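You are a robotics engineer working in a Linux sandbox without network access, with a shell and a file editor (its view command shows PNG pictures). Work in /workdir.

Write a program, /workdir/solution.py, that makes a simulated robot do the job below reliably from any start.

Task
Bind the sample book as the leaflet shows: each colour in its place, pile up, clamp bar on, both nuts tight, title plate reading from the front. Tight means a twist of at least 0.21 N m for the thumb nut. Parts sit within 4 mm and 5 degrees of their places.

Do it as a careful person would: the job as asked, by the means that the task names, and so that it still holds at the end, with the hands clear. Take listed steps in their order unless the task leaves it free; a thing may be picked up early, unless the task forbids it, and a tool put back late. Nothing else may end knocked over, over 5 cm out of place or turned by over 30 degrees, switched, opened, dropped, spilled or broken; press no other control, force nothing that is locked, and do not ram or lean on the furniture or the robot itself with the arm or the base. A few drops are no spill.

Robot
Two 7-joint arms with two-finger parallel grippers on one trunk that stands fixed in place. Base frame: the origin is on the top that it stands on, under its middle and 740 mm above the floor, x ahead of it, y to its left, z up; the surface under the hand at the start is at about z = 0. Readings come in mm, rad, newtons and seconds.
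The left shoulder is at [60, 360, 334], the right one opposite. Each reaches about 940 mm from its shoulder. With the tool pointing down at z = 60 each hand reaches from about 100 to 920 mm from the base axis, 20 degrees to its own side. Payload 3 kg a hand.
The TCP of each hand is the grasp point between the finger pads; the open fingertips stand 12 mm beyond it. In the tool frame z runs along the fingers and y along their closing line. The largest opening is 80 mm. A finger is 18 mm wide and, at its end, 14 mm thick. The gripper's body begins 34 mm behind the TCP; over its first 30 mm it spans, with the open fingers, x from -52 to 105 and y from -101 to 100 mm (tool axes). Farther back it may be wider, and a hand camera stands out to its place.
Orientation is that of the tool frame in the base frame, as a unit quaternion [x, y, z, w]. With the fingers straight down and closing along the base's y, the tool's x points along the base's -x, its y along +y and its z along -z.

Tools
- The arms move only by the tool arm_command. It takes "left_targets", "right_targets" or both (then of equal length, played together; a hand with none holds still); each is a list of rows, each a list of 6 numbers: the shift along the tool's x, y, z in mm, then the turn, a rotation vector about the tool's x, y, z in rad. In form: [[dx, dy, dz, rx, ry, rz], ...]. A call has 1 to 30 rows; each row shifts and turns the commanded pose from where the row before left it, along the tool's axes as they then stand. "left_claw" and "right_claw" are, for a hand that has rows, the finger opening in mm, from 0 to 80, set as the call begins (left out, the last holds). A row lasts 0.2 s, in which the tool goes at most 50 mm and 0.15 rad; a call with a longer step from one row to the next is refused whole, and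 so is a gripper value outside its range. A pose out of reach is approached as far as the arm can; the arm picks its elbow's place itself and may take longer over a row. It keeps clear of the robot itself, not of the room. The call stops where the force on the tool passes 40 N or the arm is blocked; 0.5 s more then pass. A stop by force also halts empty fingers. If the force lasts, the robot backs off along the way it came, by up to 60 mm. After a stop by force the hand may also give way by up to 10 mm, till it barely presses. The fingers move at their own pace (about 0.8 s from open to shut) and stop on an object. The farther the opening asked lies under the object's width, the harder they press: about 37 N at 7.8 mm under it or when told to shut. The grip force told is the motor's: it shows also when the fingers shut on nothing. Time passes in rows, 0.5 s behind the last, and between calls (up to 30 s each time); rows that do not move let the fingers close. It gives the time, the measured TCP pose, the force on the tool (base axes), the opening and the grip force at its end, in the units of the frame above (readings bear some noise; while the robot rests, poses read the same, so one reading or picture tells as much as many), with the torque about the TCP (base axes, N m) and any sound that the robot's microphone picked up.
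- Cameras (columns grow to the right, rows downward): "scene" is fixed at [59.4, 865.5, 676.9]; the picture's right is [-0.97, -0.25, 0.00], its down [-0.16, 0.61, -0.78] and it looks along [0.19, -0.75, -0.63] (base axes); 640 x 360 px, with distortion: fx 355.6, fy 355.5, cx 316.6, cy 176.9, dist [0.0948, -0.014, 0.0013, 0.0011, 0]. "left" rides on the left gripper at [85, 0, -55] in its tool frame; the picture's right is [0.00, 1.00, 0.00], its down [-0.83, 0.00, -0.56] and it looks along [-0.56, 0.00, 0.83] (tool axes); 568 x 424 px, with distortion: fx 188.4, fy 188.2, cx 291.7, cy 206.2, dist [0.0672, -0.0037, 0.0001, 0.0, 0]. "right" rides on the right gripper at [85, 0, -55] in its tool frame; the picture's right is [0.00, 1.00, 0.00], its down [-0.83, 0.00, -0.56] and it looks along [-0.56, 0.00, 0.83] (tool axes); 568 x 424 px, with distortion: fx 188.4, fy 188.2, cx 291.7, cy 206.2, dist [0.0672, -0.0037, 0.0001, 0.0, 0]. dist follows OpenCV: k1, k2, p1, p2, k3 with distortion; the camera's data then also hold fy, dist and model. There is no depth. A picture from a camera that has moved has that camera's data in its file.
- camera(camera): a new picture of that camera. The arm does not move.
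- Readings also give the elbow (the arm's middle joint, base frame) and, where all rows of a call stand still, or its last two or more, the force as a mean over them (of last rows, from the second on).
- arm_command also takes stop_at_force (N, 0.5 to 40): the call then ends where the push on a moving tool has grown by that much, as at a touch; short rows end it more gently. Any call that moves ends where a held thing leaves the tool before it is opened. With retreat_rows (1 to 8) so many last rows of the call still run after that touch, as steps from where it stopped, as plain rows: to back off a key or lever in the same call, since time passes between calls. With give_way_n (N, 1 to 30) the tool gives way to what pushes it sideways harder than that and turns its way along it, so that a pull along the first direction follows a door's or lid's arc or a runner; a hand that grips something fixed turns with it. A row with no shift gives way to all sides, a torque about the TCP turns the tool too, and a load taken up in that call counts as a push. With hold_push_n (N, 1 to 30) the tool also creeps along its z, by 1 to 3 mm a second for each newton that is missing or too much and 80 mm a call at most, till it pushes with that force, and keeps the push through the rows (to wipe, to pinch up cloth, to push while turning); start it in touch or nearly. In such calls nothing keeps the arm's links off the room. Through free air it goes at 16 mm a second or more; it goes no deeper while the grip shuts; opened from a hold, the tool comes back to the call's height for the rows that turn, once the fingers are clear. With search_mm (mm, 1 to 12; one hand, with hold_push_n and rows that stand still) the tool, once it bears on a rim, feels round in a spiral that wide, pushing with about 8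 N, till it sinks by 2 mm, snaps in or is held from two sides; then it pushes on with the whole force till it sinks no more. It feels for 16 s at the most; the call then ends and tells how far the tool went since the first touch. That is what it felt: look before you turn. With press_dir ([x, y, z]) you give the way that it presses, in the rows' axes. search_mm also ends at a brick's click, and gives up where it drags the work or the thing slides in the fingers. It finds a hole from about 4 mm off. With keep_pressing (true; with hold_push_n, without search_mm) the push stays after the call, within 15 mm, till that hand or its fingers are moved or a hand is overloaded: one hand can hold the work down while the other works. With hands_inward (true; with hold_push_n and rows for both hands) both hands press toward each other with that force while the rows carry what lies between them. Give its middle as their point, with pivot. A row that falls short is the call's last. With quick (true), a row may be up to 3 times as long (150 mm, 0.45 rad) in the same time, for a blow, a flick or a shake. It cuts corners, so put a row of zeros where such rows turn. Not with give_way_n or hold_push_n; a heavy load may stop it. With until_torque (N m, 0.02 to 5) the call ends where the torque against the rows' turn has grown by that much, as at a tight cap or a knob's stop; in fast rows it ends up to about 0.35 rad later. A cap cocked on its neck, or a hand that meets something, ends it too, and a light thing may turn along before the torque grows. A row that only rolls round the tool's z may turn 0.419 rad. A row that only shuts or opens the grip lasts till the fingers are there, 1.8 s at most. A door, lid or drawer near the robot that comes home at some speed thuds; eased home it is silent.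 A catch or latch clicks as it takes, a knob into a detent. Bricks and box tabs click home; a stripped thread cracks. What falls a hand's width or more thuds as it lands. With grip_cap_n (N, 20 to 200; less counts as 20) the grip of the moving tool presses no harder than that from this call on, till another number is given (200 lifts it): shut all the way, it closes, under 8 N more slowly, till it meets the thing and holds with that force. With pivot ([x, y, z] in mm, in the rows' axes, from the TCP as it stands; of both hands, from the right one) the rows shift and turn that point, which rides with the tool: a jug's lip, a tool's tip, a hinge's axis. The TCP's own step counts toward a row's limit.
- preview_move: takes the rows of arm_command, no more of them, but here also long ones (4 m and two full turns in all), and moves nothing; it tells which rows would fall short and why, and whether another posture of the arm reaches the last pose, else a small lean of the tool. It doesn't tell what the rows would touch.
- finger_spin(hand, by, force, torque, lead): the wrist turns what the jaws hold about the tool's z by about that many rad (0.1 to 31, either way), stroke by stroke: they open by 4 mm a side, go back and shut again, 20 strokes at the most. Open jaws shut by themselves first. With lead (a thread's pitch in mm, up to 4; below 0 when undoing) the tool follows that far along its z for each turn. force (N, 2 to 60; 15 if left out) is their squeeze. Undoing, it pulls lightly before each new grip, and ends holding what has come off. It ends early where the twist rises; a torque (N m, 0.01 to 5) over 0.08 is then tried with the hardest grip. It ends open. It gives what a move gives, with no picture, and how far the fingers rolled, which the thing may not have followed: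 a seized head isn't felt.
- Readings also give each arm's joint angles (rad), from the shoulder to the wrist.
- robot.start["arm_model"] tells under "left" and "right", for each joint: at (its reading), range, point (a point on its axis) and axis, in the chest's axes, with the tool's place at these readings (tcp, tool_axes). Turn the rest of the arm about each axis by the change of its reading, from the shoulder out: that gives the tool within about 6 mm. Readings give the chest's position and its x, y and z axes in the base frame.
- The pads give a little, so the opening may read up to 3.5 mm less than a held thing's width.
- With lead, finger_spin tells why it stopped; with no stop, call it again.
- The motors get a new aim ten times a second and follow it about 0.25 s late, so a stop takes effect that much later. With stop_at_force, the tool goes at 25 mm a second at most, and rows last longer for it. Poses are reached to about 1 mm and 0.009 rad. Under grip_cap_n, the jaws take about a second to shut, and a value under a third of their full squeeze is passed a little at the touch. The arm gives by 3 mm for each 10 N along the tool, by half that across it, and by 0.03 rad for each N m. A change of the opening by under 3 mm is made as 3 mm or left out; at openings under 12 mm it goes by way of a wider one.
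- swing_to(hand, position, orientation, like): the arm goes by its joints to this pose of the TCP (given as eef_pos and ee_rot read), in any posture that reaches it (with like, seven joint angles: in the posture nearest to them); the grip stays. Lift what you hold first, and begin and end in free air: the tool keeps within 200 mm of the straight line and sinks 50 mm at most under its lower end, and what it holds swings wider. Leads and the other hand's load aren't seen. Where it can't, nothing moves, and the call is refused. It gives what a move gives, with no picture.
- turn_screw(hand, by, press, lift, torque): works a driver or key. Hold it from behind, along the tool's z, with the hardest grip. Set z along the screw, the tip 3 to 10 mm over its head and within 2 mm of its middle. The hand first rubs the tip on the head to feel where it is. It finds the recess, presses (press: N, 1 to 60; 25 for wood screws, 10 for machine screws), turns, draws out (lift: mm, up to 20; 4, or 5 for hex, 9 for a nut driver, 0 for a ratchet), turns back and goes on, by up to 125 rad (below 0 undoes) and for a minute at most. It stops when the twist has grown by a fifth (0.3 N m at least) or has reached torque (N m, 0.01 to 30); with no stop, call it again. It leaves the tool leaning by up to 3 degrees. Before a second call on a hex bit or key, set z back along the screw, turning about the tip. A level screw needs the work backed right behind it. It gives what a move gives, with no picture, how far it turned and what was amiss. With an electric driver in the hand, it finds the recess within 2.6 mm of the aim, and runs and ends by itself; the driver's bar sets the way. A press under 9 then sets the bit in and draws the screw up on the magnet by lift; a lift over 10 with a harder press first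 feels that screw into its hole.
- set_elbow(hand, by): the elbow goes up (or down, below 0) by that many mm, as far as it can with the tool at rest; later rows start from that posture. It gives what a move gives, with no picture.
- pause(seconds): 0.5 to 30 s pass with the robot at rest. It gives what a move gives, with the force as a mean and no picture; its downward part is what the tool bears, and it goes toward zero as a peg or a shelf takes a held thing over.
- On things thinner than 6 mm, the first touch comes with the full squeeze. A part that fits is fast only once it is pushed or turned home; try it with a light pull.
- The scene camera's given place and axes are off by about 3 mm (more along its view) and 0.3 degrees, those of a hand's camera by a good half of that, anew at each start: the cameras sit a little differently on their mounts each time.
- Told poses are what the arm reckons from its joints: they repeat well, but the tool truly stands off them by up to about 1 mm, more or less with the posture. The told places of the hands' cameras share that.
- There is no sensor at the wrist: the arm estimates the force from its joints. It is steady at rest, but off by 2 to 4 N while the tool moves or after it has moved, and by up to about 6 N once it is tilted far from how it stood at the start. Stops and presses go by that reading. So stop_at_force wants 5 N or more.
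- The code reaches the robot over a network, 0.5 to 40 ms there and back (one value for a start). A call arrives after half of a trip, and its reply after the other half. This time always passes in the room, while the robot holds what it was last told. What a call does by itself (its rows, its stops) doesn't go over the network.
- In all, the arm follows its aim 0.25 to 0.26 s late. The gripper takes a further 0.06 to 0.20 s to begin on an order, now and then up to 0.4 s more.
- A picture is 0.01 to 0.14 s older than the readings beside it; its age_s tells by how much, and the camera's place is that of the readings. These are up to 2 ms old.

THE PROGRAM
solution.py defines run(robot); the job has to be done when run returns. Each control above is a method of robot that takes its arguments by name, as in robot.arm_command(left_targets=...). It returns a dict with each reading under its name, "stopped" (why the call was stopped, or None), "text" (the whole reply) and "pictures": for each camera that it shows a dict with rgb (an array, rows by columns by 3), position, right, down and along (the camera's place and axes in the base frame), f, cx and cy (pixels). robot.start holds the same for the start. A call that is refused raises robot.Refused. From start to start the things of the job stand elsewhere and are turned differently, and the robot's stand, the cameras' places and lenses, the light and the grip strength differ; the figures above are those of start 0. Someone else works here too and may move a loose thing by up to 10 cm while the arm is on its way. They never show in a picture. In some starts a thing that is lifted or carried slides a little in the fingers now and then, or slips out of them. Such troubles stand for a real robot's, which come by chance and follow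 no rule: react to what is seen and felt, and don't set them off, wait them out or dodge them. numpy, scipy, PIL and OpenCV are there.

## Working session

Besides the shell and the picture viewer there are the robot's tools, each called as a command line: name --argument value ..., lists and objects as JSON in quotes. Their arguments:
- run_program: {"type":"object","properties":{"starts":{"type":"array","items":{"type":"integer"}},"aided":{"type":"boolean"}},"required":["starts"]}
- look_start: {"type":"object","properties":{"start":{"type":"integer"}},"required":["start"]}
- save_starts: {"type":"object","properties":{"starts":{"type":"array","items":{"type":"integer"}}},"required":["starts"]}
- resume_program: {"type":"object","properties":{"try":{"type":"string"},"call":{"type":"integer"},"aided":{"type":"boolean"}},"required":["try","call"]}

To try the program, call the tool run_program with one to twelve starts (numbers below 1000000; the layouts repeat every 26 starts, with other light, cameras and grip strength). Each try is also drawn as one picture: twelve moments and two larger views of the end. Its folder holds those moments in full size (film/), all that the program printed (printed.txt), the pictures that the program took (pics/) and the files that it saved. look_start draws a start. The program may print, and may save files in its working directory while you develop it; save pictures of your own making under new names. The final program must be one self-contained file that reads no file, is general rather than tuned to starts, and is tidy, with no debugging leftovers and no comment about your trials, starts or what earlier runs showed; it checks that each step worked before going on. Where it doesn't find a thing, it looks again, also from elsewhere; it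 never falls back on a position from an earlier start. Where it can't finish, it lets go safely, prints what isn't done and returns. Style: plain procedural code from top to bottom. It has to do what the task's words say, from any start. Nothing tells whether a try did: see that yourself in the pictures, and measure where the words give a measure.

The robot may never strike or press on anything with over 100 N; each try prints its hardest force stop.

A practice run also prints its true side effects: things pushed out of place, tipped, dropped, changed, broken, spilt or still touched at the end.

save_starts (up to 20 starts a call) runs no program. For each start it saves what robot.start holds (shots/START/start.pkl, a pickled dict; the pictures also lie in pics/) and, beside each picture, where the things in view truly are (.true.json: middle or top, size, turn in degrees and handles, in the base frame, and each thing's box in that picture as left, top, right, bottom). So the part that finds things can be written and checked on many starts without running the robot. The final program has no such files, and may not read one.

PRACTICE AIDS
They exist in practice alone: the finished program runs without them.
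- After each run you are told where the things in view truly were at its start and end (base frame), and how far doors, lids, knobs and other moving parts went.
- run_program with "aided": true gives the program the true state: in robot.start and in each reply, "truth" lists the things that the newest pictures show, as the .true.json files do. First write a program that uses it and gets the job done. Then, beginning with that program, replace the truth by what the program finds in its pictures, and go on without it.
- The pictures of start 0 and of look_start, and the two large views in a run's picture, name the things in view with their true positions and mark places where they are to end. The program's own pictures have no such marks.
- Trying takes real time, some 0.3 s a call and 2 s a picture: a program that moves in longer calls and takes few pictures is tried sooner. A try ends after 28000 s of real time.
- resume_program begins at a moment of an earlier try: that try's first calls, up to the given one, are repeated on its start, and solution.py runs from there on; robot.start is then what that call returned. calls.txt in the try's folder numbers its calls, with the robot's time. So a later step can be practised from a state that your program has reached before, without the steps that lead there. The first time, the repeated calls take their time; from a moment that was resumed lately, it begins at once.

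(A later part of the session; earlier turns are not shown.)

```bash
cd /workdir; sed -n 1,520p dev/p2.py
```

```text
# ---------------------------------------------------------------- room to move

# The hand without its fingers: body, side box, camera, wrist. Each is x0, x1, y0, y1, z0, z1 in the tool frame.
HAND_BOXES = [(-30, 30, -101, 101, -115, -34), (-52, -30, -20, 20, -90, -50), (30, 112, -20, 20, -100, -50),
              (-65, 65, -65, 65, -260, -115)]
PATIENCE = 700          # seconds that one part may take
LEANS = (0, 8, 15, -8, -15, -22, 23, 30, 40, -26, 47)       # the last two only to turn a nut over
BACK_OFF = 70           # a grip begins and ends this far back along the fingers


def place_of(job, name):
    return job["board"] @ frame(*PARTS[name]["place"])


def top_points(part, pose):
    """Points on a part's top, as rows of x, y, z and a radius of nought."""
    length, width, height = part["size"]
    if part["kind"] == "nut":
        points = np.vstack([ring(14, 12) + [0, 0, height], ring(14, 12) + [0, 0, 5], ring(7, 6)])
    else:
        points = lattice(np.linspace(-length / 2, length / 2, length // 9 + 1),
                         np.linspace(-width / 2, width / 2, width // 9 + 1), (height,))
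    return np.column_stack([moved(pose, points), np.zeros(len(points))])


def obstacles(job, without=None):
    """Everything that a hand must keep off, as balls: rows of x, y, z and radius."""
    def balls(points, radius):
        return np.column_stack([points, np.full(len(points), radius)])

    heights = np.arange(0, 420, 15)
    found = [balls(lattice((60,), (-360, 360), heights), 101), balls(lattice((0,), (0,), heights), 33)]
    if job["board"] is not None:
        posts = [(POST_X, y, z) for y, tip in POSTS for z in np.arange(tip - 3, 10, -6)]
        found += [top_points(BOARD, job["board"]), balls(moved(job["board"], posts), 3)]
    if job["leaflet"] is not None:
        face = np.array([LEAFLET_UP * up + [0, y, 0] for up in np.arange(0, 298, 16.5) for y in range(-210, 211, 15)])
        stand = [(x, y, z) for x, y, z in lattice(range(0, 194, 16), (-210, 210), range(0, 266, 16)) if x > z * 0.51]
        found.append(balls(moved(job["leaflet"], np.vstack([face, stand])), 4))
    found += [top_points(PARTS[name], pose) for name, pose in {**job["loose"], **job["placed"]}.items() if name != without]
    return np.vstack(found)


def distance_to_boxes(pose, boxes, balls):
    boxes, local = np.array(boxes, float), (balls[:, :3] - pose[:3, 3]) @ pose[:3, :3]
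    out = np.maximum(boxes[:, None, ::2] - local, local - boxes[:, None, 1::2])
    return (np.linalg.norm(np.maximum(out, 0), axis=2) + np.minimum(out.max(2), 0) - balls[:, 3]).min(initial=99)


def wrist_of(hand, tool):
    """Where the wrist is with the elbow up."""
    along = tool[:3, 2]
    flange = tool[:3, 3] - 207 * along
    outward = flange - SHOULDER[hand]
    outward -= (outward @ along) * along
    return flange - 88 * outward / np.linalg.norm(outward)


def to_polar(hand, tool):
    """A tool pose about its own shoulder: radius, bearing, height, turn of the wrist, lean."""
    x, y = tool[:2, 3] - SHOULDER[hand][:2]
    bearing = np.degrees(np.arctan2(y, x))
    turn = wrap(yaw_of(tool) - bearing, -180 - 45 * SIDE[hand])
    return np.array([np.hypot(x, y), bearing, tool[2, 3], turn, np.degrees(np.arctan2(tool[2, 0], -tool[2, 2]))])


def from_polar(hand, polar):
    radius, bearing, height, turn, lean = polar
    x, y, _ = SHOULDER[hand] + moved(frame(yaw=bearing), [radius, 0, 0])
    return tool_pose((x, y, height), bearing + turn, lean)


def in_reach(hand, tool, slack=0):
    stretch = np.linalg.norm(wrist_of(hand, tool) - SHOULDER[hand])
    turn = to_polar(hand, tool)[3] * SIDE[hand]
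    x, y, _ = tool[:3, 3] - 207 * tool[:3, 2]
    through_trunk = x < 40 - slack and y * SIDE[hand] < 0
    return 213 - slack < stretch < 700 + slack and -195 - slack < turn < 105 + slack and not through_trunk


def clearance(job, hand, tool, gap, balls, load=None):
    """The least room between the hand, its forearm or its load and the things around.
    load is a part and its pose in the tool frame."""
    boxes = HAND_BOXES + [(*box[:5], min(box[5], 8.5)) for box in finger_boxes(gap)]     # the tips may come near a surface
    near = balls[np.linalg.norm(balls[:, :3] - moved(tool, [0, 0, -100]), axis=1) < 200 + balls[:, 3]]
    corners = moved(tool, np.vstack([box_corners(box) for box in HAND_BOXES]))
    room = min(distance_to_boxes(tool, boxes, near), corners[:, 2].min())
    if load is not None:
        slim = np.column_stack([near[:, :3], near[:, 3].clip(0, 70)])
        room = min(room, distance_to_boxes(tool @ load[1], [part_box(load[0])], slim))
        corners = np.vstack([corners, moved(tool @ load[1], box_corners(part_box(load[0])))])
    if job["table"] is not None:
        low = corners[corners[:, 2] < 280]
        room = min(room, job["table"][0] + 405 - corners[:, 0].max(), 690 - np.abs(low[:, 1] - job["table"][1]).max(initial=0))
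    wrist = wrist_of(hand, tool)
    half = np.linalg.norm(wrist - SHOULDER[hand]) / 2
    elbow = (wrist + SHOULDER[hand]) / 2 + [0, 0, np.sqrt(max(355 ** 2 - half ** 2, 0))]
    tall = balls[(balls[:, 2] > 100) & (balls[:, 3] < 10), :3]
    for share in (0, 0.2, 0.4):
        room = min(room, np.linalg.norm(tall - wrist - share * (elbow - wrist), axis=1).min(initial=999) - 75)
    return room


# ---------------------------------------------------------------- moving

def tool_now(job, hand):
    pose = frame(*job["reading"][hand + "_eef_pos"])
    pose[:3, :3] = Rotation.from_quat(job["reading"][hand + "_ee_rot"]).as_matrix()
    return pose


def gap_now(job, hand):
    return job["reading"][hand + "_finger_gap"]


def rows_through(poses, pace, turn=0.14):
    rows = []
    for start, end in zip(poses, poses[1:]):
        shift = start[:3, :3].T @ (end[:3, 3] - start[:3, 3])
        spin = Rotation.from_matrix(start[:3, :3].T @ end[:3, :3]).as_rotvec()
        count = int(np.ceil(max(1, np.linalg.norm(shift) / pace, np.linalg.norm(spin) / turn)))
        for k in range(count):
            step = Rotation.from_rotvec(-spin * k / count).apply(shift / count)
            rows.append([float(value) for value in (*step, *spin / count)])
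    return rows


def close_by(one, two):
    return np.linalg.norm((one - two)[:3, 3]) < 8 and np.abs(one - two)[:3, :3].max() < 0.1


def command(job, hand, rows, **options):
    """Play rows; False if the arm was stopped or fell short on the way."""
    for first in range(0, len(rows), 30):
        aim = tool_now(job, hand)
        for row in rows[first:first + 30]:
            aim = aim @ nudge([*row[:3], *np.degrees(row[3:])])
        try:
            job["reading"] = job["robot"].arm_command(**{hand + "_targets": rows[first:first + 30]}, **options)
        except job["robot"].Refused:
            return False
        if job["reading"]["stopped"] or not close_by(tool_now(job, hand), aim):
            return False
    return True


def move(job, hand, poses, pace=45.0, **options):
    """Go through the poses in straight lines, pace mm in each row."""
    return command(job, hand, rows_through([tool_now(job, hand), *poses], pace), **options)


def shift(job, hand, by, pace=20.0, **options):
    return move(job, hand, [frame(*by) @ tool_now(job, hand)], pace, **options)


def settle(job, hand, goal):
    """Go to a nearby pose and take out what the arm falls short by."""
    for _ in range(4):
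        if not move(job, hand, [goal], 15):
            return False
        left = inverse(goal) @ tool_now(job, hand)
        if np.linalg.norm(moved(left, ring(40, 4))[:, :2] - ring(40, 4)[:, :2], axis=1).max() < 0.55:
            break
    return True


def set_fingers(job, hand, gap):
    command(job, hand, [[0.0] * 6], **{hand + "_claw": float(np.clip(gap, 0, 80))})


def arm_can(job, hand, poses):
    """Whether the arm itself can go through these poses from where it is."""
    rows = rows_through([tool_now(job, hand), *poses], 4000, 7)
    try:
        return "every row is in reach" in job["robot"].preview_move(**{hand + "_targets": rows})["text"]
    except job["robot"].Refused:
        return False


def sweep(hand, corners):
    """Poses a row apart along a chain of polar poses."""
    poses = []
    for start, end in zip(corners, corners[1:]):
        step = end - start
        length = np.linalg.norm([step[0], step[2], np.radians(step[1]) * max(start[0], end[0])])
        count = int(np.ceil(max(length / 40, np.hypot(step[1] + step[3], step[4]) / 7.5)))
        poses += [from_polar(hand, start + step * k / count) for k in range(1, count + 1)]
    return poses


def way_out(hand, end, floor, inner, outer, stretch):
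    """Polar poses from one end of a route up to the height floor and in between two radii. An end beside the trunk
    is left toward the front: upright through the gap at the arm's own side, and stretched at the far side,
    since the elbow then swings out the right way."""
    radius, bearing, height, turn, lean = end
    front, beside_trunk = -58 * SIDE[hand], bearing * SIDE[hand] < -68
    if beside_trunk and stretch and radius < 300:
        return [end, (245, bearing, 330, 0, 0), (245, front, 330, 0, 0), (380, front / 2, 330, 0, 0)]
    bends = [(np.clip(radius, inner, outer), bearing)]
    if beside_trunk and stretch:
        bends = [(radius, bearing), (max(radius, 570), front), (np.clip(radius, inner, outer), front)]
    return [end] + [(*bend, max(height, floor), turn, lean) for bend in bends]


def routes(hand, start, goal):
    """Chains of polar poses from start to goal, the lowest first."""
    beside_trunk = min(start[1] * SIDE[hand], goal[1] * SIDE[hand]) < -68
    for stretch in (True, False) if beside_trunk else (False,):
        for bounds in ((0, 0, 999), (125, 0, 999), (125, 380, 999), (125, 380, 420), (200, 380, 420), (330, 330, 999), (330, 380, 420)):
            yield np.array(way_out(hand, start, *bounds, stretch) + way_out(hand, goal, *bounds, stretch)[::-1])


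def travel(job, hand, goal, load=None, then=(), without=None):
    """Take the hand to a pose in free air by the lowest clear way, if it can go on from there through then.
    False if there is no such way or the arm was stopped."""
    now, balls, gap = tool_now(job, hand), obstacles(job, without), gap_now(job, hand)
    room = min(12, clearance(job, hand, now, gap, balls, load) - 1, clearance(job, hand, goal, gap, balls, load) - 1)
    for corners in routes(hand, to_polar(hand, now), to_polar(hand, goal)):
        poses = sweep(hand, corners) + [goal]
        if (all(in_reach(hand, pose, 8) for pose in poses[2:])
                and all(clearance(job, hand, pose, gap, balls, load) >= room for pose in poses)
                and arm_can(job, hand, poses[::-(len(poses) // 24 + 1)][::-1] + list(then))):
            return move(job, hand, poses)
    return False


def park(job, hand):
    """Put an empty hand out of the way, high up at its own side, with the elbow up."""
    goal = from_polar(hand, (400, 62 * SIDE[hand], 340, 0, 0))
    if close_by(tool_now(job, hand), goal):
        return
    arrived = travel(job, hand, goal) or move(job, hand, [tool_now(job, hand) @ frame(z=-60)], 20) and travel(job, hand, goal)
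    if arrived and job["reading"][hand + "_elbow"][2] < 600:
        with contextlib.suppress(job["robot"].Refused):
            job["reading"] = job["robot"].set_elbow(hand=hand, by=300)


def other(hand):
    return "left" if hand == "right" else "right"


# ---------------------------------------------------------------- looking

SURVEY = ((400, 60, 340, 0, 35), (420, 22, 340, 0, 30), (500, 8, 350, 0, 8), (420, -22, 340, 0, 30), (420, -62, 340, 0, 30))
SECOND_SURVEY = ((380, 35, 330, -70, 25), (560, 25, 330, -90, 25), (520, -5, 330, -150, 30), (380, -5, 330, -70, 25),
                 (400, -45, 330, -120, 25), (480, -50, 330, 20, 10))
SURE = {"swatch": 1.05, "bar": 1.35, "nut": 1.35, "plate": 1.15, "board": 1.2}     # least trust for a finding to count


def look(job, hand):
    picture = job["robot"].camera(camera=hand)["pictures"][hand]
    return make_view(picture, tool_now(job, hand), gap_now(job, hand), job["mount"][hand])


def tour(job, stops):
    """Pictures from a row of high poses, by one hand after the other: a list of (hand, view)."""
    views = []
    for hand, side in SIDE.items():
        park(job, other(hand))
        for stop in stops:
            if travel(job, hand, from_polar(hand, np.array(stop) * [1, side, 1, side, 1])):
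                views.append((hand, look(job, hand)))
    return views


def on_this_table(job, pose):
    return (np.abs(pose[:2, 3] - job["table"]) < (400, 600)).all()


def on_table(view, pose):
    """A pose that is near the table, moved along the line of sight to lie flat on it."""
    eye = view["pose"][:3, 3]
    x, y, _ = eye + (pose[:3, 3] - eye) * eye[2] / (eye[2] - pose[2, 3])
    return frame(x, y, 0, yaw_of(pose))


def perches(job, view, nut):
    """The upright poses on the table or on the book in which a nut shows where this one does."""
    eye, middle = view["pose"][:3, 3], moved(nut, NUT_MIDDLE)
    tops = np.vstack([top_points(BOARD, job["board"])] + [top_points(PARTS[name], pose) for name, pose in job["placed"].items()])
    poses, gaps = [], []
    for floor in range(70):
        x, y, _ = eye + (middle - eye) * (eye[2] - floor - 7.5) / (eye[2] - middle[2])
        poses.append(frame(x, y, floor))
        gaps.append(abs(floor - tops[np.hypot(tops[:, 0] - x, tops[:, 1] - y) < 7, 2].max(initial=0)))
    return [pose for pose, gap in zip(poses, gaps) if gap <= max(min(gaps), 0.5)]


def spot_nuts(job, hand, view, ground, name):
    """Nuts in a view, whichever way up they lie. Where that is in doubt, upright and as last seen count for more."""
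    found = []
    for score, guess in search(ground, PARTS[name], 4):
        for near in perches(job, view, guess) if score > 0.3 and on_this_table(job, guess) else ():
            for agreed, pose in fit_nut(view, job["tint"][hand], near):
                as_before = any(np.linalg.norm((last - pose)[:3, 3]) < 12 and abs(tilt_of(last) - tilt_of(pose)) < 10
                                for last in job["loose"].values())
                if agreed > 0.65:
                    found.append((1 + agreed + 0.02 * (tilt_of(pose) < 1) + 0.05 * as_before, name, pose))
    return found


def spot(job, hand, view, names, centre=None):
    """What one view shows of the named parts that lie flat on the table: a list of (trust, name, pose)."""
    view = hide(view, leaflet_corners(job["leaflet"]))
    for name, pose in job["placed"].items():
        view = hide(view, moved(pose, box_corners(part_box(PARTS[name]))), 1)
    ground = ground_map(view, view["pose"][:3, 3] if centre is None else centre, job["tint"][hand])
    found = []
    for name in names:
        part = PARTS[name]
        if part["kind"] == "nut" and "clamp bar" in job["placed"]:      # no loose swatch is left to be taken for one
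            found += spot_nuts(job, hand, view, ground, name)
            continue
        for score, pose in search(ground, part, 4 if part["kind"] == "nut" else 1):
            if score > 0.5 and on_this_table(job, pose):
                pose, agreed = fit(view, part, pose, (5, 5, 2, 0.5, 0.5, 5))
                beside_board = (np.abs(moved(inverse(job["board"]), pose[:3, 3])) * 2 > BOARD["size"])[:2].any()
                if score * (1 + agreed) > SURE[part["kind"]] and abs(pose[2, 3]) < 4.5 and beside_board:
                    found.append((score * (1 + agreed), name, on_table(view, pose)))
    return found


def spot_askew(job, hand, view, name, centre):
    """As spot, for one part that may have fallen onto other things."""
    part, found = PARTS[name], []
    view = hide(view, leaflet_corners(job["leaflet"]))
    for twin, pose in {**job["loose"], **job["placed"]}.items():
        if twin != name and PARTS[twin]["kind"] == part["kind"] == "nut":
            view = hide(view, moved(pose, box_corners(part_box(part))), 1)
    ground = ground_map(view, centre, job["tint"][hand])
    for score, pose in search_askew(ground, part) + ([(0.7, job["loose"][name])] if name in job["loose"] else []):
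        if score > 0.35 and on_this_table(job, pose):
            pose, agreed = fit(view, part, pose, (10, 10, 12, 6, 6, 6), (8, 5, 3, 1.5, 1.5))
            if agreed > 0.55 and pose[2, 3] > -4 and tilt_of(pose) < 50:
                if part["kind"] == "nut":
                    pose = min(perches(job, view, pose), key=lambda near: abs(near[2, 3] - pose[2, 3]))
                level = pose[2, 3] < 3 and tilt_of(pose) < 4
                found.append((0.5 * score + 1.2 * agreed, name, on_table(view, pose) if level else pose))
    return found + (spot_nuts(job, hand, view, ground, name) if part["kind"] == "nut" else [])


def record(job, findings):
    """Enter the most trusted finding of each part; the two nuts are alike, so each keeps to its nearest."""
    done = set()
    for _, name, pose in sorted(findings, key=lambda finding: -finding[0]):
        if PARTS[name]["kind"] == "nut":
            nuts = [nut for nut in PARTS if PARTS[nut]["kind"] == "nut" and nut not in job["placed"]]
            name = min(nuts, key=lambda nut: np.linalg.norm((job["loose"][nut] - pose)[:2, 3]) if nut in job["loose"] else 25)
        if name not in done:
            done.add(name)
            job["loose"][name] = pose
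    return done


def wanted(job):
    return [name for name in PARTS if name not in job["placed"]]


def survey(job, views):
    job["loose"] = {}
    record(job, [finding for hand, view in views for finding in spot(job, hand, view, wanted(job))])


def find_board(job, hand, view):
    """The board's pose in one view with the trust in it."""
    score, pose = search(ground_map(view, view["pose"][:2, 3], job["tint"][hand]), BOARD)[0]
    pose, agreed = fit(view, BOARD, pose, (8, 8, 2, 0.3, 0.3, 5))
    return score * (1 + agreed), pose


def get_bearings(job):
    """Raise the hands, find the board and the leaflet, calibrate both cameras and find the parts."""
    for hand in SIDE:
        x, _, z = tool_now(job, hand)[:3, 3]
        shift(job, hand, (0, 0, max(380 - z, 0)), 40)
        shift(job, hand, (min(520 - x, 0), 0, 0), 40)
        set_fingers(job, hand, 80)
    for hand in ("left", "right", "left"):
        park(job, hand)
    views = []
    for stops in (SURVEY, SECOND_SURVEY):
        views += tour(job, stops)
        job["tint"] = {hand: table_tint([view for seer, view in views if seer == hand]) for hand in SIDE}
        trust, board = max((find_board(job, hand, view) for hand, view in views), key=lambda finding: finding[0])
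        job["leaflet"] = find_leaflet([view for _, view in views], board)
        if trust > SURE["board"] and job["leaflet"] is not None:
            break
    else:
        return False
    job["board"], job["table"] = board, board[:2, 3].copy()
    for hand in ("right", "left"):
        park(job, other(hand))
        above, turned = to_polar(hand, tool_pose((*job["table"], 190), 0)), []
        for turn in (60, -30, -120):
            if travel(job, hand, from_polar(hand, (*above[:3], turn * SIDE[hand], 0))):
                turned.append(look(job, hand))
        if len(turned) < 2:
            return False
        job["mount"][hand], job["board"] = calibrate(turned, job["board"])
    survey(job, [(hand, dict(view, pose=view["told"] @ job["mount"][hand])) for hand, view in views])
    return True


def see(job, hand, name, centre):
    """Take a picture and enter what it shows. False if the named part is not among that."""
    view = look(job, hand)
    findings = spot(job, hand, view, wanted(job), centre)
    if name not in record(job, [finding for finding in findings if finding[0] > 1.55]):
        if name not in record(job, findings + spot_askew(job, hand, view, name, centre)):
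            return False
    if PARTS[name]["kind"] == "plate":
        both_ways = [by_title(view, job["loose"][name] @ frame(yaw=turn)) for turn in (0, 180)]
        job["loose"][name] = max(both_ways, key=lambda pose: lettering(view, pose))
    return True


def look_for(job, name):
    """Look for a part that is not where it was: from above its last place, over the board, then all over the table."""
    for last in (job["loose"].pop(name, job["board"]), job["board"]):
        hand = "left" if last[1, 3] > 0 else "right"
        park(job, other(hand))
        radius, bearing = to_polar(hand, last)[:2]
        for turn, height in ((0, 190), (-90, 190), (70, 200), (-160, 290)):
            polar = (np.clip(radius, 360, 520), bearing, height + max(360 - radius, 0) / 3, turn * SIDE[hand], 15)
            if travel(job, hand, from_polar(hand, polar)) and see(job, hand, name, last[:2, 3]):
                return True
    views = []
    for stops in (SURVEY, SECOND_SURVEY):
        views += tour(job, stops)
        survey(job, views)
        if name in job["loose"]:
            return True
    return False


# ---------------------------------------------------------------- choosing a grip

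def grip_pose(part, along, turn, lean):
    """The tool's pose in a part's frame, with the fingertips just above its underside."""
    tips = 5.0 if part["kind"] == "plate" else 2.0
    return tool_pose((along, 0, tips + 12 * np.cos(np.radians(lean)) + 9 * abs(np.sin(np.radians(lean)))), turn, lean)


def nut_grip(pose, turn, lean):
    """The tool's pose in a nut's frame, over the middle of its head however it lies."""
    x, y, z = moved(pose, NUT_HEAD)
    floor = pose[2, 3] - resting_nut(0, 0, 0, 0, tilt_of(pose))[2, 3]
    height = max(z + 5, floor + grip_pose(PARTS["first nut"], 0, 0, lean)[2, 3])
    return inverse(pose) @ tool_pose((x, y, height), yaw_of(pose) + turn, lean)


def tilt_left(grip):
    """How far a part in this grip is still tipped when the hand leans as far as it may over the table."""
    lean = wrap(np.degrees(np.arctan2(grip[2, 0], -grip[2, 2])), -170)
    return np.clip(lean, min(LEANS), max(LEANS)) - lean


def seat_for(job, name, hand, grip):
    """The pose in which this hand, with this grip, can set the part in its place; None if it cannot."""
    part, balls = PARTS[name], obstacles(job, name)
    if part["kind"] == "nut":
        upright = tilt_of(grip) > 176 and job["loose"][name][2, 3] < 2      # only on the table is that told for sure
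        return place_of(job, name) @ frame(yaw=-yaw_of(grip)) if upright else None
    for turn in (0, 180) if part["kind"] == "bar" else (0,):
        seat = place_of(job, name) @ frame(yaw=turn)
        poses = [frame(z=2) @ seat @ grip, frame(z=95 - seat[2, 3]) @ seat @ grip, viewing_pose(job, seat @ grip, seat)]
        if all(in_reach(hand, pose, -5) and clearance(job, hand, pose, part["size"][1] + 8, balls) > 0.3 for pose in poses):
            return seat
    return None


def viewing_pose(job, tool, seat):
    """The tool, turned as it will be at the seat, over the board where its camera sees all four edges."""
    pose = frame(z=98 - seat[2, 3]) @ tool
    camera = moved(pose, [85, 0, -55])
    ahead = pose[:3, :3] @ [-0.56, 0, 0.83]
    aim = camera + ahead * (camera[2] - BOARD_TOP) / -ahead[2]
    return frame(*(job["board"][:2, 3] - aim[:2])) @ pose


def strain(hand, tool):
    """A small cost for a far reach or a much turned wrist."""
    radius, _, _, turn, _ = to_polar(hand, tool)
    return max(radius - 450, 0) / 250 + abs(turn) / 250


def grips_in_reach(name, pose):
    """All the grips of a part at pose that an arm can reach, the best first: (cost, hand, grip)."""
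    part = PARTS[name]
    if part["kind"] == "nut":
        turns = range(0, 360, 15 if abs(pose[2, 2]) > 0.99 else 180)
        ways = [(abs(lean) / 8, nut_grip(pose, turn, lean)) for turn in turns for lean in LEANS]
        ways = [(cost + abs(tilt_left(grip)) / 2, grip) for cost, grip in ways]
    else:
        end = part["size"][0] / 2 - 11
        ways = [(abs(lean) / 8 + 3 * abs(along / end), grip_pose(part, along, turn, lean)) for turn, lean, along
                in itertools.product((0, 180), LEANS[:-2], [*np.linspace(-end, end, 9), -end - 7, end + 7])]
    options = [(cost + strain(hand, pose @ grip), hand, grip) for hand in SIDE for cost, grip in ways
               if in_reach(hand, pose @ grip) and in_reach(hand, pose @ grip @ frame(z=-BACK_OFF))]
    return sorted(options, key=lambda option: option[0])


def grips(job, name, pose):
    """Ways to take a part that lies at pose, the best first: (hand, grip, finger gap, None)."""
    width, balls, options = PARTS[name]["size"][1], obstacles(job, name), grips_in_reach(name, pose)
    for spare, room in ((20, 5), (12, 3), (7, 1.2)):
        for cost, hand, grip in options:
            if (cost < 2 or spare < 20) and all(
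                    clearance(job, hand, pose @ grip @ frame(z=-back), width + spare, balls) > room for back in (0, 25, BACK_OFF)):
                yield hand, grip, width + spare, None


def elbow_room(job, name, pose, balls):
    """How easy it is to take a part at pose: the room that its six freest grips leave, below nought if they are blocked."""
    rooms = [min(clearance(job, hand, pose @ grip, PARTS[name]["size"][1] + 12, balls), 8) - cost / 2
             for cost, hand, grip in grips_in_reach(name, pose)]
    return np.mean(sorted(rooms + [-99] * 6)[-6:])
```

```bash
cd /workdir; sed -n 520,1004p dev/p2.py
```

```text
def shoved(part, pose, contact, way, distance):
    """The poses, 5 mm apart, through which a part slides when a fingertip pushes its contact point along the way."""
    drag = (0.4 * np.hypot(*part["size"][:2])) ** 2
    arm, way, poses = np.array([-contact[1], contact[0]]), pose[:2, :2] @ way[:2], []
    for _ in range(distance // 5):
        slide = np.linalg.solve(np.eye(2) + np.outer(arm, arm) / drag, 5 * way @ pose[:2, :2])
        pose = pose @ frame(*slide, 0, np.degrees(arm @ slide / drag))
        poses.append(pose)
    return poses


def fingertip_poses(job, pose, contact, inward):
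    """How the shut fingers, or one of the open ones, can stand beside a point of a part's side:
    (hand, tool in the part's frame, finger gap), the best first."""
    options, balls = [], obstacles(job)
    for hand, turn, lean, finger in itertools.product(SIDE, range(0, 360, 30), (0, 15, 30, 40, -12, -22), (0, 1, -1)):
        ahead, aside = np.abs(inward @ frame(yaw=turn)[:3, :2])
        tip = contact - inward * (ahead * (9 + abs(lean) / 5) + aside * (7.5 if finger else 14.5) + 6) + [0, 0, 3 + abs(lean) / 7]
        touch, gap = tool_pose(tip, turn, lean) @ frame(0, 47 * finger, -12), 80 * abs(finger)
        if all(in_reach(hand, tool) and clearance(job, hand, tool, gap, balls) > 3
               for tool in (pose @ touch @ frame(z=-back) for back in (0, 25, BACK_OFF))):
            options.append((abs(lean) / 15 + (turn % 90 > 0) + gap / 30 + strain(hand, pose @ touch), hand, touch, gap))
    return [option[1:] for option in sorted(options, key=lambda option: option[0])]


def push_points(part):
    """Where a part can be pushed: the point of its side, the way into it, and the slants that a push may have."""
    half = np.array(part["size"]) / 2
    if part["kind"] == "nut":
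        return [(-half[0] * inward, inward, (0,)) for inward in ring(1, 18)]
    return [(np.eye(3)[1 - axis] * share * (half[1 - axis] - 12) - np.eye(3)[axis] * sign * half[axis], np.eye(3)[axis] * sign, (0, 28, -28))
            for axis, sign, share in itertools.product((0, 1), (1, -1), (0, 1, -1)) if share == 0 or half[1 - axis] > 20]


def shoves(job, name, pose):
    """Ways to push a part out of a tight spot, the most helpful first: (hand, tool in the part's frame, finger gap, stroke)."""
    part, balls, options = PARTS[name], obstacles(job, name), []
    slim, box = np.column_stack([balls[:, :3], balls[:, 3].clip(0, 85)]), [(*part_box(part)[:4], 3, 40)]
    room = min(distance_to_boxes(pose, box, slim) - 1, 3)
    for contact, inward, slants in push_points(part):
        stances = fingertip_poses(job, pose, contact, inward)
        for slant, distance in itertools.product(slants, (25, 50, 80)):
            stroke = moved(frame(yaw=slant), inward) * (distance + 6)
            path = shoved(part, pose, contact, stroke / (distance + 6), distance)
            if (any(distance_to_boxes(each, box, slim) < room for each in path) or path[-1][0, 3] < min(pose[0, 3], 120)
                    or (np.abs(path[-1][:2, 3] - job["table"]) > (340, 540)).any()):
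                continue
            able = list(itertools.islice(((hand, touch, gap, stroke) for hand, touch, gap in stances if all(
                in_reach(hand, tool) and clearance(job, hand, tool, gap, balls) > 3 for tool in
                (pose @ frame(*stroke * far) @ touch @ frame(z=-back) for far in (1, 0.5) for back in (0, BACK_OFF)))), 3))
            if able:
                ease = elbow_room(job, name, path[-1], balls) + elbow_room(job, name, path[len(path) * 2 // 3], balls)
                options.append((distance / 80 + abs(slant) / 14 + able[0][2] / 40 - ease, able))
    for _, able in sorted(options, key=lambda option: option[0]):
        yield from able


def free_spots(job, name, hand, grip):
    """Poses on the bare table, the nearest first, where this hand can lay the part down and then take it well."""
    part, balls = PARTS[name], obstacles(job, name)
    here = tool_now(job, hand) @ inverse(grip)
    spots = [moved(frame(*SHOULDER[hand][:2], 0, bearing), [radius, 0, 0])
             for radius in range(330, 600, 35) for bearing in range(-75, 76, 6)]
    rest, level = frame(), grip_pose(part, 0, yaw_of(grip), 0)
    if part["kind"] == "nut":
        rest = resting_nut(0, 0, 0, yaw_of(grip), tilt_left(grip)) @ frame(yaw=-yaw_of(grip))
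        tips = moved(rest @ grip, lattice((-9, 9), (0,), (12,)))[:, 2].min()
        rest = frame(z=max(3 - tips, 0)) @ rest
    for x, y, _ in sorted(spots, key=lambda point: np.linalg.norm(point[:2] - here[:2, 3])):
        for turn in (0, 45, -45, 90, -90) if abs(y - job["table"][1]) < 500 else ():
            pose = frame(x, y, 0, yaw_of(tool_now(job, hand)) - yaw_of(grip) + turn)
            if distance_to_boxes(pose, [(*part_box(part)[:5], 90)], balls) > 28 and all(
                    in_reach(hand, tool, -10) and clearance(job, hand, tool, 80, balls) > 6
                    for each in (rest @ grip, level) for tool in (pose @ each, pose @ each @ frame(z=-BACK_OFF))):
                if part["kind"] == "nut" or any(seat_for(job, name, *plan[:2]) is not None for plan in itertools.islice(grips(job, name, pose), 10)):
                    yield pose @ rest


# ---------------------------------------------------------------- taking and laying down

def holds(job, hand, name):
    """Whether the fingers stand as far apart as this part is wide; a nut may be held any way round."""
    width = PARTS[name]["size"][1]
    return (8 if PARTS[name]["kind"] == "nut" else width - 4) < gap_now(job, hand) < width + 3


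def reach_for(job, name, hemmed_in):
    """Bring a hand to where a grip of the part begins. Grips that can go straight to the seat come first,
    then any grip, then a shove; none is tried more than twice. Returns that plan, or None."""
    pose = job["loose"][name]
    direct = (plan for plan in grips(job, name, pose) if seat_for(job, name, *plan[:2]) is not None)
    choices = [direct, grips(job, name, pose), shoves(job, name, pose)]
    for plans in choices[::-1] if hemmed_in else choices:
        fresh = (plan for plan in plans if sum(close_by(pose @ plan[1], tool) for tool in job["tried"]) < 2)
        for hand, grip, gap, stroke in itertools.islice(fresh, 25):
            park(job, other(hand))
            onward = [pose @ grip] + ([] if stroke is None else [pose @ frame(*stroke) @ grip])
            if travel(job, hand, pose @ grip @ frame(z=-BACK_OFF), then=onward):
                job["tried"].append(pose @ grip)
                return hand, grip, gap, stroke
    return None


def turned_like(name, pose, planned):
    """The pose of a nut or the bar, which are the same when turned, nearest to the planned one."""
    if PARTS[name]["kind"] == "nut" and pose[:3, 2] @ planned[:3, 2] > 0.96:
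        return frame(*moved(pose, NUT_MIDDLE) - moved(planned, NUT_MIDDLE)) @ planned
    if PARTS[name]["kind"] == "bar":
        return pose @ frame(yaw=180 * round(wrap(yaw_of(planned) - yaw_of(pose)) / 180))
    return pose


def in_place(job, name, pose):
    """Whether a part at this pose is in its place. For a nut it is enough to be on its post."""
    off = inverse(place_of(job, name)) @ turned_like(name, pose, place_of(job, name))
    if PARTS[name]["kind"] == "nut":
        return np.linalg.norm(off[:3, 3]) < 10
    return np.linalg.norm(off[:3, 3]) < (3 if PARTS[name]["kind"] == "plate" else 4.5) and tilt_of(off) < 3.5 and abs(yaw_of(off)) < 4


def upside_down(job, hand, tool, gap):
    """Pinch a nut near its top before the tool goes down to grip it: is the thin collar there?"""
    move(job, hand, [tool @ frame(z=-8.5)], 4, stop_at_force=7)
    set_fingers(job, hand, 0)
    collar = 8 < gap_now(job, hand) < 18
    set_fingers(job, hand, gap)
    return collar


def take(job, name):
    """Pick a loose part up. Returns the hand and its grip, or None if that failed."""
    misses_in_a_row = 0
    while job["reading"]["clock"] < job["deadline"] and not in_place(job, name, job["loose"][name]):
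        planned = job["loose"][name]
        plan = reach_for(job, name, misses_in_a_row >= 2)
        if plan is None:
            job["tried"] = []
            for hand in SIDE:
                park(job, hand)
            look_for(job, name)
            return None
        hand, grip, gap, stroke = plan
        if not see(job, hand, name, planned[:2, 3]):
            if not look_for(job, name):
                return None
            park(job, other(hand))
            if np.linalg.norm((job["loose"][name] - planned)[:3, 3]) > 5 or not travel(job, hand, planned @ grip @ frame(z=-BACK_OFF)):
                continue
        job["loose"][name] = pose = turned_like(name, job["loose"][name], planned)
        change, tool = inverse(planned) @ pose, pose @ grip
        if (np.linalg.norm(change[:3, 3]) > 8 or abs(yaw_of(change)) > 6 or tilt_of(change) > 8 or in_place(job, name, pose)
                or clearance(job, hand, tool, gap, obstacles(job, name)) < 0.5):
            continue
        set_fingers(job, hand, gap)
        arrived = move(job, hand, [tool @ frame(z=-BACK_OFF), tool @ frame(z=-28)], 20, stop_at_force=12) and settle(job, hand, tool @ frame(z=-22))
        if (arrived and stroke is None and PARTS[name]["kind"] == "nut" and seat_for(job, name, hand, grip) is not None
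                and upside_down(job, hand, tool, gap)):
            job["loose"][name] = resting_nut(*pose[:3, 3], 0, 180)
            let_go(job, hand, gap)
            continue
        arrived = arrived and move(job, hand, [tool], 4, stop_at_force=7)
        if arrived and stroke is None:
            set_fingers(job, hand, 0)
            if holds(job, hand, name):
                return lift(job, hand, name, pose)
        elif arrived:
            move(job, hand, [pose @ frame(*stroke) @ grip], 5, stop_at_force=12)
            shift(job, hand, -5 * pose[:3, :3] @ stroke / np.linalg.norm(stroke), 5)
        let_go(job, hand, gap)
        misses_in_a_row = misses_in_a_row + 1 if stroke is None else 0
        if not see(job, hand, name, pose[:2, 3]) and not look_for(job, name):
            return None
    return None


def lift(job, hand, name, pose):
    """Lift a gripped part from its pose, straight up if it lies on other things.
    Returns the hand and its grip, or None if the part fell."""
    tool = tool_now(job, hand)
    on_top = moved(pose, [0, 0, PARTS[name]["size"][2] / 2])[2] > 14
    move(job, hand, [frame(z=4) @ tool, frame(z=85) @ tool if on_top else tool @ frame(z=-BACK_OFF)], 15)
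    if holds(job, hand, name):
        return hand, inverse(pose) @ tool
    look_below(job, hand, name)
    return None


def look_below(job, hand, name):
    """Open a hand that has lost its part, and look for that below it."""
    job["loose"][name] = frame(*tool_now(job, hand)[:2, 3])
    let_go(job, hand, 80)
    look_for(job, name)


def let_go(job, hand, gap):
    """Open the fingers to the gap, draw back along them, and open wide."""
    set_fingers(job, hand, gap)
    move(job, hand, [tool_now(job, hand) @ frame(z=-BACK_OFF)], 15)
    set_fingers(job, hand, 80)


def lay_down(job, hand, name, grip):
    """Lay a held part on the bare table, or back where it came from, and see how it lies."""
    for pose in [*itertools.islice(free_spots(job, name, hand, grip), 12), job["loose"][name]]:
        if travel(job, hand, pose @ grip @ frame(z=-BACK_OFF), (PARTS[name], inverse(grip)), [pose @ grip], name):
            move(job, hand, [frame(z=20) @ pose @ grip], 15)
            move(job, hand, [frame(z=-2) @ pose @ grip], 3, stop_at_force=6)
        if pose is job["loose"][name] or tool_now(job, hand)[2, 3] < (pose @ grip)[2, 3] + 10 or not holds(job, hand, name):
            break
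    job["loose"][name] = pose = tool_now(job, hand) @ inverse(grip)
    let_go(job, hand, PARTS[name]["size"][1] + 14)
    if not see(job, hand, name, pose[:2, 3]):
        look_for(job, name)


# ---------------------------------------------------------------- setting parts in their places

def fit_board(job, view, guess, judge=min):
    """Bring the board's pose up to date from a view over it and a guess. False if its edges do not agree."""
    level = frame(*guess[:2, 3], 0, yaw_of(guess))
    for name in job["placed"]:
        view = hide(view, moved(level @ frame(*PARTS[name]["place"]), box_corners(part_box(PARTS[name]))), 2)
    board, agreed = fit(view, BOARD, level, (5, 5, 1.5, 0.12, 0.12, 3), judge=judge)
    if agreed < 0.7:
        return False
    job["board"] = board
    job["placed"] = {name: place_of(job, name) for name in job["placed"]}
    return True


def board_views(job, hand):
    """Views of the board from one side after another with an empty hand; each brings its pose up to date."""
    for yaw, height in ((0, 165), (-70, 165), (40, 165), (-30, 260)):
        if travel(job, hand, tool_pose((*job["board"][:2, 3], height), yaw * SIDE[hand])):
            view = look(job, hand)
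            found = find_board(job, hand, view)[1]
            if any(fit_board(job, view, guess) for guess in (job["board"], found, found @ frame(-8), found @ frame(8))):
                yield view


def fit_held(view, name, grip):
    """The pose of a held part, which may have slid or tipped in the fingers; None if it cannot be made out."""
    part, best = PARTS[name], (None, 0.5)
    spread, enough = ((1.5, 1.5, 3, 1, 1, 1), 0.6) if part["kind"] == "nut" else ((4, 1.5, 3, 0.5, 4, 1.5), 0.8)
    slips = lattice((0, 4, -4), (0, 4, 8), (0, 6, -6, 13, -13, 22, -22))
    for slide, sag, tip in slips[np.argsort(np.abs(slips) @ [1.5, 1, 1])]:
        guess = frame(z=-sag) @ view["tool"] @ nudge([slide, 0, 0, 0, tip, 0]) @ inverse(grip)
        pose, agreed = fit_closely(view, part, guess, spread)
        slid = np.linalg.norm(moved(pose, grip[:3, 3]) - view["tool"][:3, 3])
        best = max(best, (pose, agreed - 0.015 * slid), key=lambda entry: entry[1])
        if best[1] > enough:
            break
    return best[0]


def line_up(job, hand, name, grip):
    """Carry a part over the board and measure both in one picture. Returns the true grip and the seat, or None."""
    part = PARTS[name]
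    seat = seat_for(job, name, hand, grip)
    if seat is None or not travel(job, hand, viewing_pose(job, seat @ grip, seat), (part, inverse(grip)), without=name):
        return None
    view = look(job, hand)
    pose = fit_held(view, name, grip) if holds(job, hand, name) else None
    if pose is None or not fit_board(job, hide(view, moved(pose, box_corners(part_box(part))), 4), job["board"], max):
        return None         # the part may hide or shade the board's ends, so the sides alone will do
    if part["kind"] == "nut":
        pose = view["tool"] @ frame(*moved(inverse(view["tool"]), pose[:3, 3])) @ nudge([0, 0, 0, 0, 180, 0])
    grip = inverse(pose) @ view["tool"]
    seat = seat_for(job, name, hand, grip)
    return None if seat is None else (grip, seat)


def sink(job, hand, goal, depth, pace, force):
    """Go down to so many mm above a pose, or till something is in the way. Returns the height left."""
    move(job, hand, [frame(z=depth) @ goal], pace, stop_at_force=force)
    return (tool_now(job, hand) - goal)[2, 3]


TRIES = np.vstack([np.zeros((1, 3)), ring(1.4, 6)[[3, 0, 4, 1, 2, 5]], ring(2.7, 12)[[6, 0, 7, 1, 5, 11, 8, 2, 4, 10, 3, 9]]])


def feel_in(job, hand, name, grip, seat, top, through, turns=(0,)):
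    """Dip a held part toward its seat at one spot after another, from above the height top, till it gets below
    the height through. Where it goes in part of the way, the further turns are tried. Returns the tool's goal, or None."""
    for x, y, _ in TRIES:
        for turn in turns:
            aim = frame(x, y) @ seat @ frame(yaw=turn) @ grip
            if not settle(job, hand, frame(z=top + 5) @ aim) or not holds(job, hand, name):
                return None
            height = sink(job, hand, aim, through - 4, 2, 6)
            if height < through:
                return aim
            shift(job, hand, (0, 0, top + 5 - height), 5)
            if turn == 0 and height > top - 1.1:
                break
    return None


def thread_on(job, hand, name, grip, seat):
    """Lower a swatch or the bar over its posts. False if its holes did not find them."""
    tips = [job["board"][2, 3] + tip - seat[2, 3] for tip in sorted({tip for _, tip in POSTS})]
    aim = feel_in(job, hand, name, grip, seat, tips[1], tips[0] - 4)
    if aim is None:
        return False
    if any(sink(job, hand, aim, -2, 4, force) < 7 for force in (7, 12, 16)):
        return True
    move(job, hand, [frame(z=tips[1] + 5) @ aim], 5)
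    return False


def set_on_post(job, hand, name, grip, seat):
    """Set a nut over the tip of its post, down to where the thread begins."""
    tip = job["board"][2, 3] + POST_TOP - seat[2, 3]
    return feel_in(job, hand, name, grip, seat, tip, tip - 4) is not None


def set_in_pocket(job, hand, name, grip, seat):
    """Feel how high the plate stands on the pocket's rim, then find where it sinks in."""
    beside = frame(4) @ seat @ grip
    if not (move(job, hand, [frame(z=25) @ beside], 20) and settle(job, hand, frame(z=12) @ beside)):
        return False
    rim = sink(job, hand, beside, -1, 2, 6)
    shift(job, hand, (0, 0, 5), 5)
    if feel_in(job, hand, name, grip, seat, rim, rim - 3, (0, 1, -1)) is not None:
        return True
    shift(job, hand, (0, 0, 70))
    return False


def put_in(job, hand, name, grip):
    """Set a held part in its place. Returns its pose there, still in the fingers; or None, with the hand empty."""
    lower = {"nut": set_on_post, "plate": set_in_pocket}.get(PARTS[name]["kind"], thread_on)
    needs_new_grip = seat_for(job, name, hand, grip) is None
    for _ in range(3):
        lined = line_up(job, hand, name, grip)
        if lined is None:
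            break
        grip, seat = lined
        if move(job, hand, [frame(z=92 - seat[2, 3]) @ seat @ grip], 25) and lower(job, hand, name, grip, seat):
            return tool_now(job, hand) @ inverse(grip)
        if not holds(job, hand, name):
            break
    if not holds(job, hand, name):
        look_below(job, hand, name)
        return None
    lay_down(job, hand, name, grip)
    if not needs_new_grip:
        park(job, other(hand))
        next(board_views(job, hand), None)
    return None


def sits(job, hand, name):
    """Look, if need be from several sides, whether a part lies in its place."""
    for view in board_views(job, hand):
        pose, agreed = fit_closely(view, PARTS[name], place_of(job, name), (3, 3, 1, 1, 1, 2))
        if agreed > 0.55 and in_place(job, name, pose):
            return True
    return False


# ---------------------------------------------------------------- tightening

WOUND_BACK = {"left": 30, "right": 95}      # the wrist's turn where a stroke begins
FREE_RUN = 4.6 * 360                        # a nut takes more turning than this to reach the bar


def twist_now(job, hand):
    return job["reading"][hand + "_ft_torque"][2]


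def stroke_start(hand, nut, above=0):
    """The tool round a nut on its post, with the wrist wound back."""
    return from_polar(hand, (*to_polar(hand, nut)[:2], BAR_SEAT + 30 + above, WOUND_BACK[hand], 0))


def stroke_so_far(job, hand):
    return WOUND_BACK[hand] - to_polar(hand, tool_now(job, hand))[3]


def come_round(job, name):
    """Bring open fingers down round a nut that is on its post. Returns the hand, or None."""
    for hand in SIDE:
        park(job, other(hand))
        if travel(job, hand, stroke_start(hand, place_of(job, name), 40)):
            set_fingers(job, hand, 44)
            if shift(job, hand, (0, 0, -40), 5, stop_at_force=7):
                return hand
            let_go(job, hand, 44)
    return None


def draw_tight(job, hand, free):
    """Turn a nut on in small steps and read the twist, counted from free, which it reads while a nut runs freely.
    The readings are noisy, so they must pass the mark by more the fewer they are. A weak grip gives its most
    twist as it climbs from the flats of the head, which forces the fingers apart; that counts without a margin."""
    twists, gaps = [], []
    for _ in range(26):
        command(job, hand, [[0, 0, 0, 0, 0, 0.04]])
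        twists.append(twist_now(job, hand) - free)
        gaps.append(gap_now(job, hand))
        if any(np.mean(twists[-count:]) > TIGHT + 0.2 / np.sqrt(count) for count in range(3, len(twists) + 1)):
            return True
        lowest = np.argmin(gaps)
        if gaps[-1] > gaps[lowest] + 1.3 and len(twists) > lowest + 4 and np.convolve(twists[lowest:], np.ones(4) / 4, "valid").max() > TIGHT:
            return True
        if len(twists) > 6 and np.ptp(gaps) < 0.4 and np.mean(twists[-4:]) < 0.1:
            break
    return False


def tighten(job, hand, name, pose):
    """Run a nut down its thread, stroke by stroke, till it takes the twist. The hand bears down as it turns,
    so that the board stays put. False if the twist never came or the nut was not there."""
    start, free, most = stroke_start(hand, pose), [], job["turned"] + 11 * 360
    press, ease = [[0, 0, 2, 0, 0, 0]] * 2, [[0, 0, -4, 0, 0, 0]]
    while job["turned"] < most:
        set_fingers(job, hand, 40)
        command(job, hand, [[0, 0, 0, 0, 0, np.radians(stroke_so_far(job, hand)) / -12]] * 12)
        if not settle(job, hand, start) or np.linalg.norm((tool_now(job, hand) - start)[:2, 3]) > 1.5:
            return False
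        set_fingers(job, hand, 0)
        if not holds(job, hand, name):
            return False
        if command(job, hand, press + [[0, 0, 0, 0, 0, 0.2]] * 12 + ease, until_torque=0.25):
            free.append(twist_now(job, hand))
        elif job["turned"] > FREE_RUN:
            command(job, hand, [[0, 0, (tool_now(job, hand) - start)[2, 3] / 2 + 2, 0, 0, 0]] * 2)
            tight = draw_tight(job, hand, np.median(free) if free else 0.05)
            command(job, hand, ease)
            if tight:
                return True
        job["turned"] += max(stroke_so_far(job, hand), 40)
    return False


# ---------------------------------------------------------------- the job

def fit_part(job, name):
    """Take one part, set it in its place and see that it is there, and tight if it is a nut."""
    nut = PARTS[name]["kind"] == "nut"
    job.update(deadline=job["reading"]["clock"] + PATIENCE, tried=[], turned=0)
    while job["reading"]["clock"] < job["deadline"] and (name in job["loose"] or look_for(job, name)):
        if not in_place(job, name, job["loose"][name]):
            job["turned"] = 0
            hand, grip = take(job, name) or (None, None)
            pose = hand and put_in(job, hand, name, grip)
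        elif nut:
            hand = come_round(job, name)
            pose = hand and place_of(job, name)
        else:
            return True
        if pose is None:
            continue
        job["loose"][name] = place_of(job, name)
        tight = nut and tighten(job, hand, name, pose)
        let_go(job, hand, PARTS[name]["size"][1] + 9)
        seen = sits(job, hand, name)
        if tight or seen and not nut:
            return True
        if seen:
            job["loose"][name] = place_of(job, name)
        elif not look_for(job, name) and not nut:
            job["faults"].append(name + " went in by touch, but is not seen in its place")
            return True
    return False


def run(robot):
    job = dict(robot=robot, reading=robot.start, mount={hand: np.eye(4) for hand in SIDE}, tint={},
               board=None, leaflet=None, table=None, loose={}, placed={}, faults=[], tried=[], turned=0, deadline=0)
    if not get_bearings(job):
        print("Not done: the board or the leaflet was not found, so nothing is bound.")
        return
    for name in PARTS:
        if not fit_part(job, name):
            break
        job["loose"].pop(name, None)
        job["placed"][name] = place_of(job, name)
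    for hand in SIDE:
        park(job, hand)
    faults = job["faults"] + [name + " is not in" for name in wanted(job)]
    print("Not done: " + "; ".join(faults) + "." if faults else "The sample book is bound.")
```

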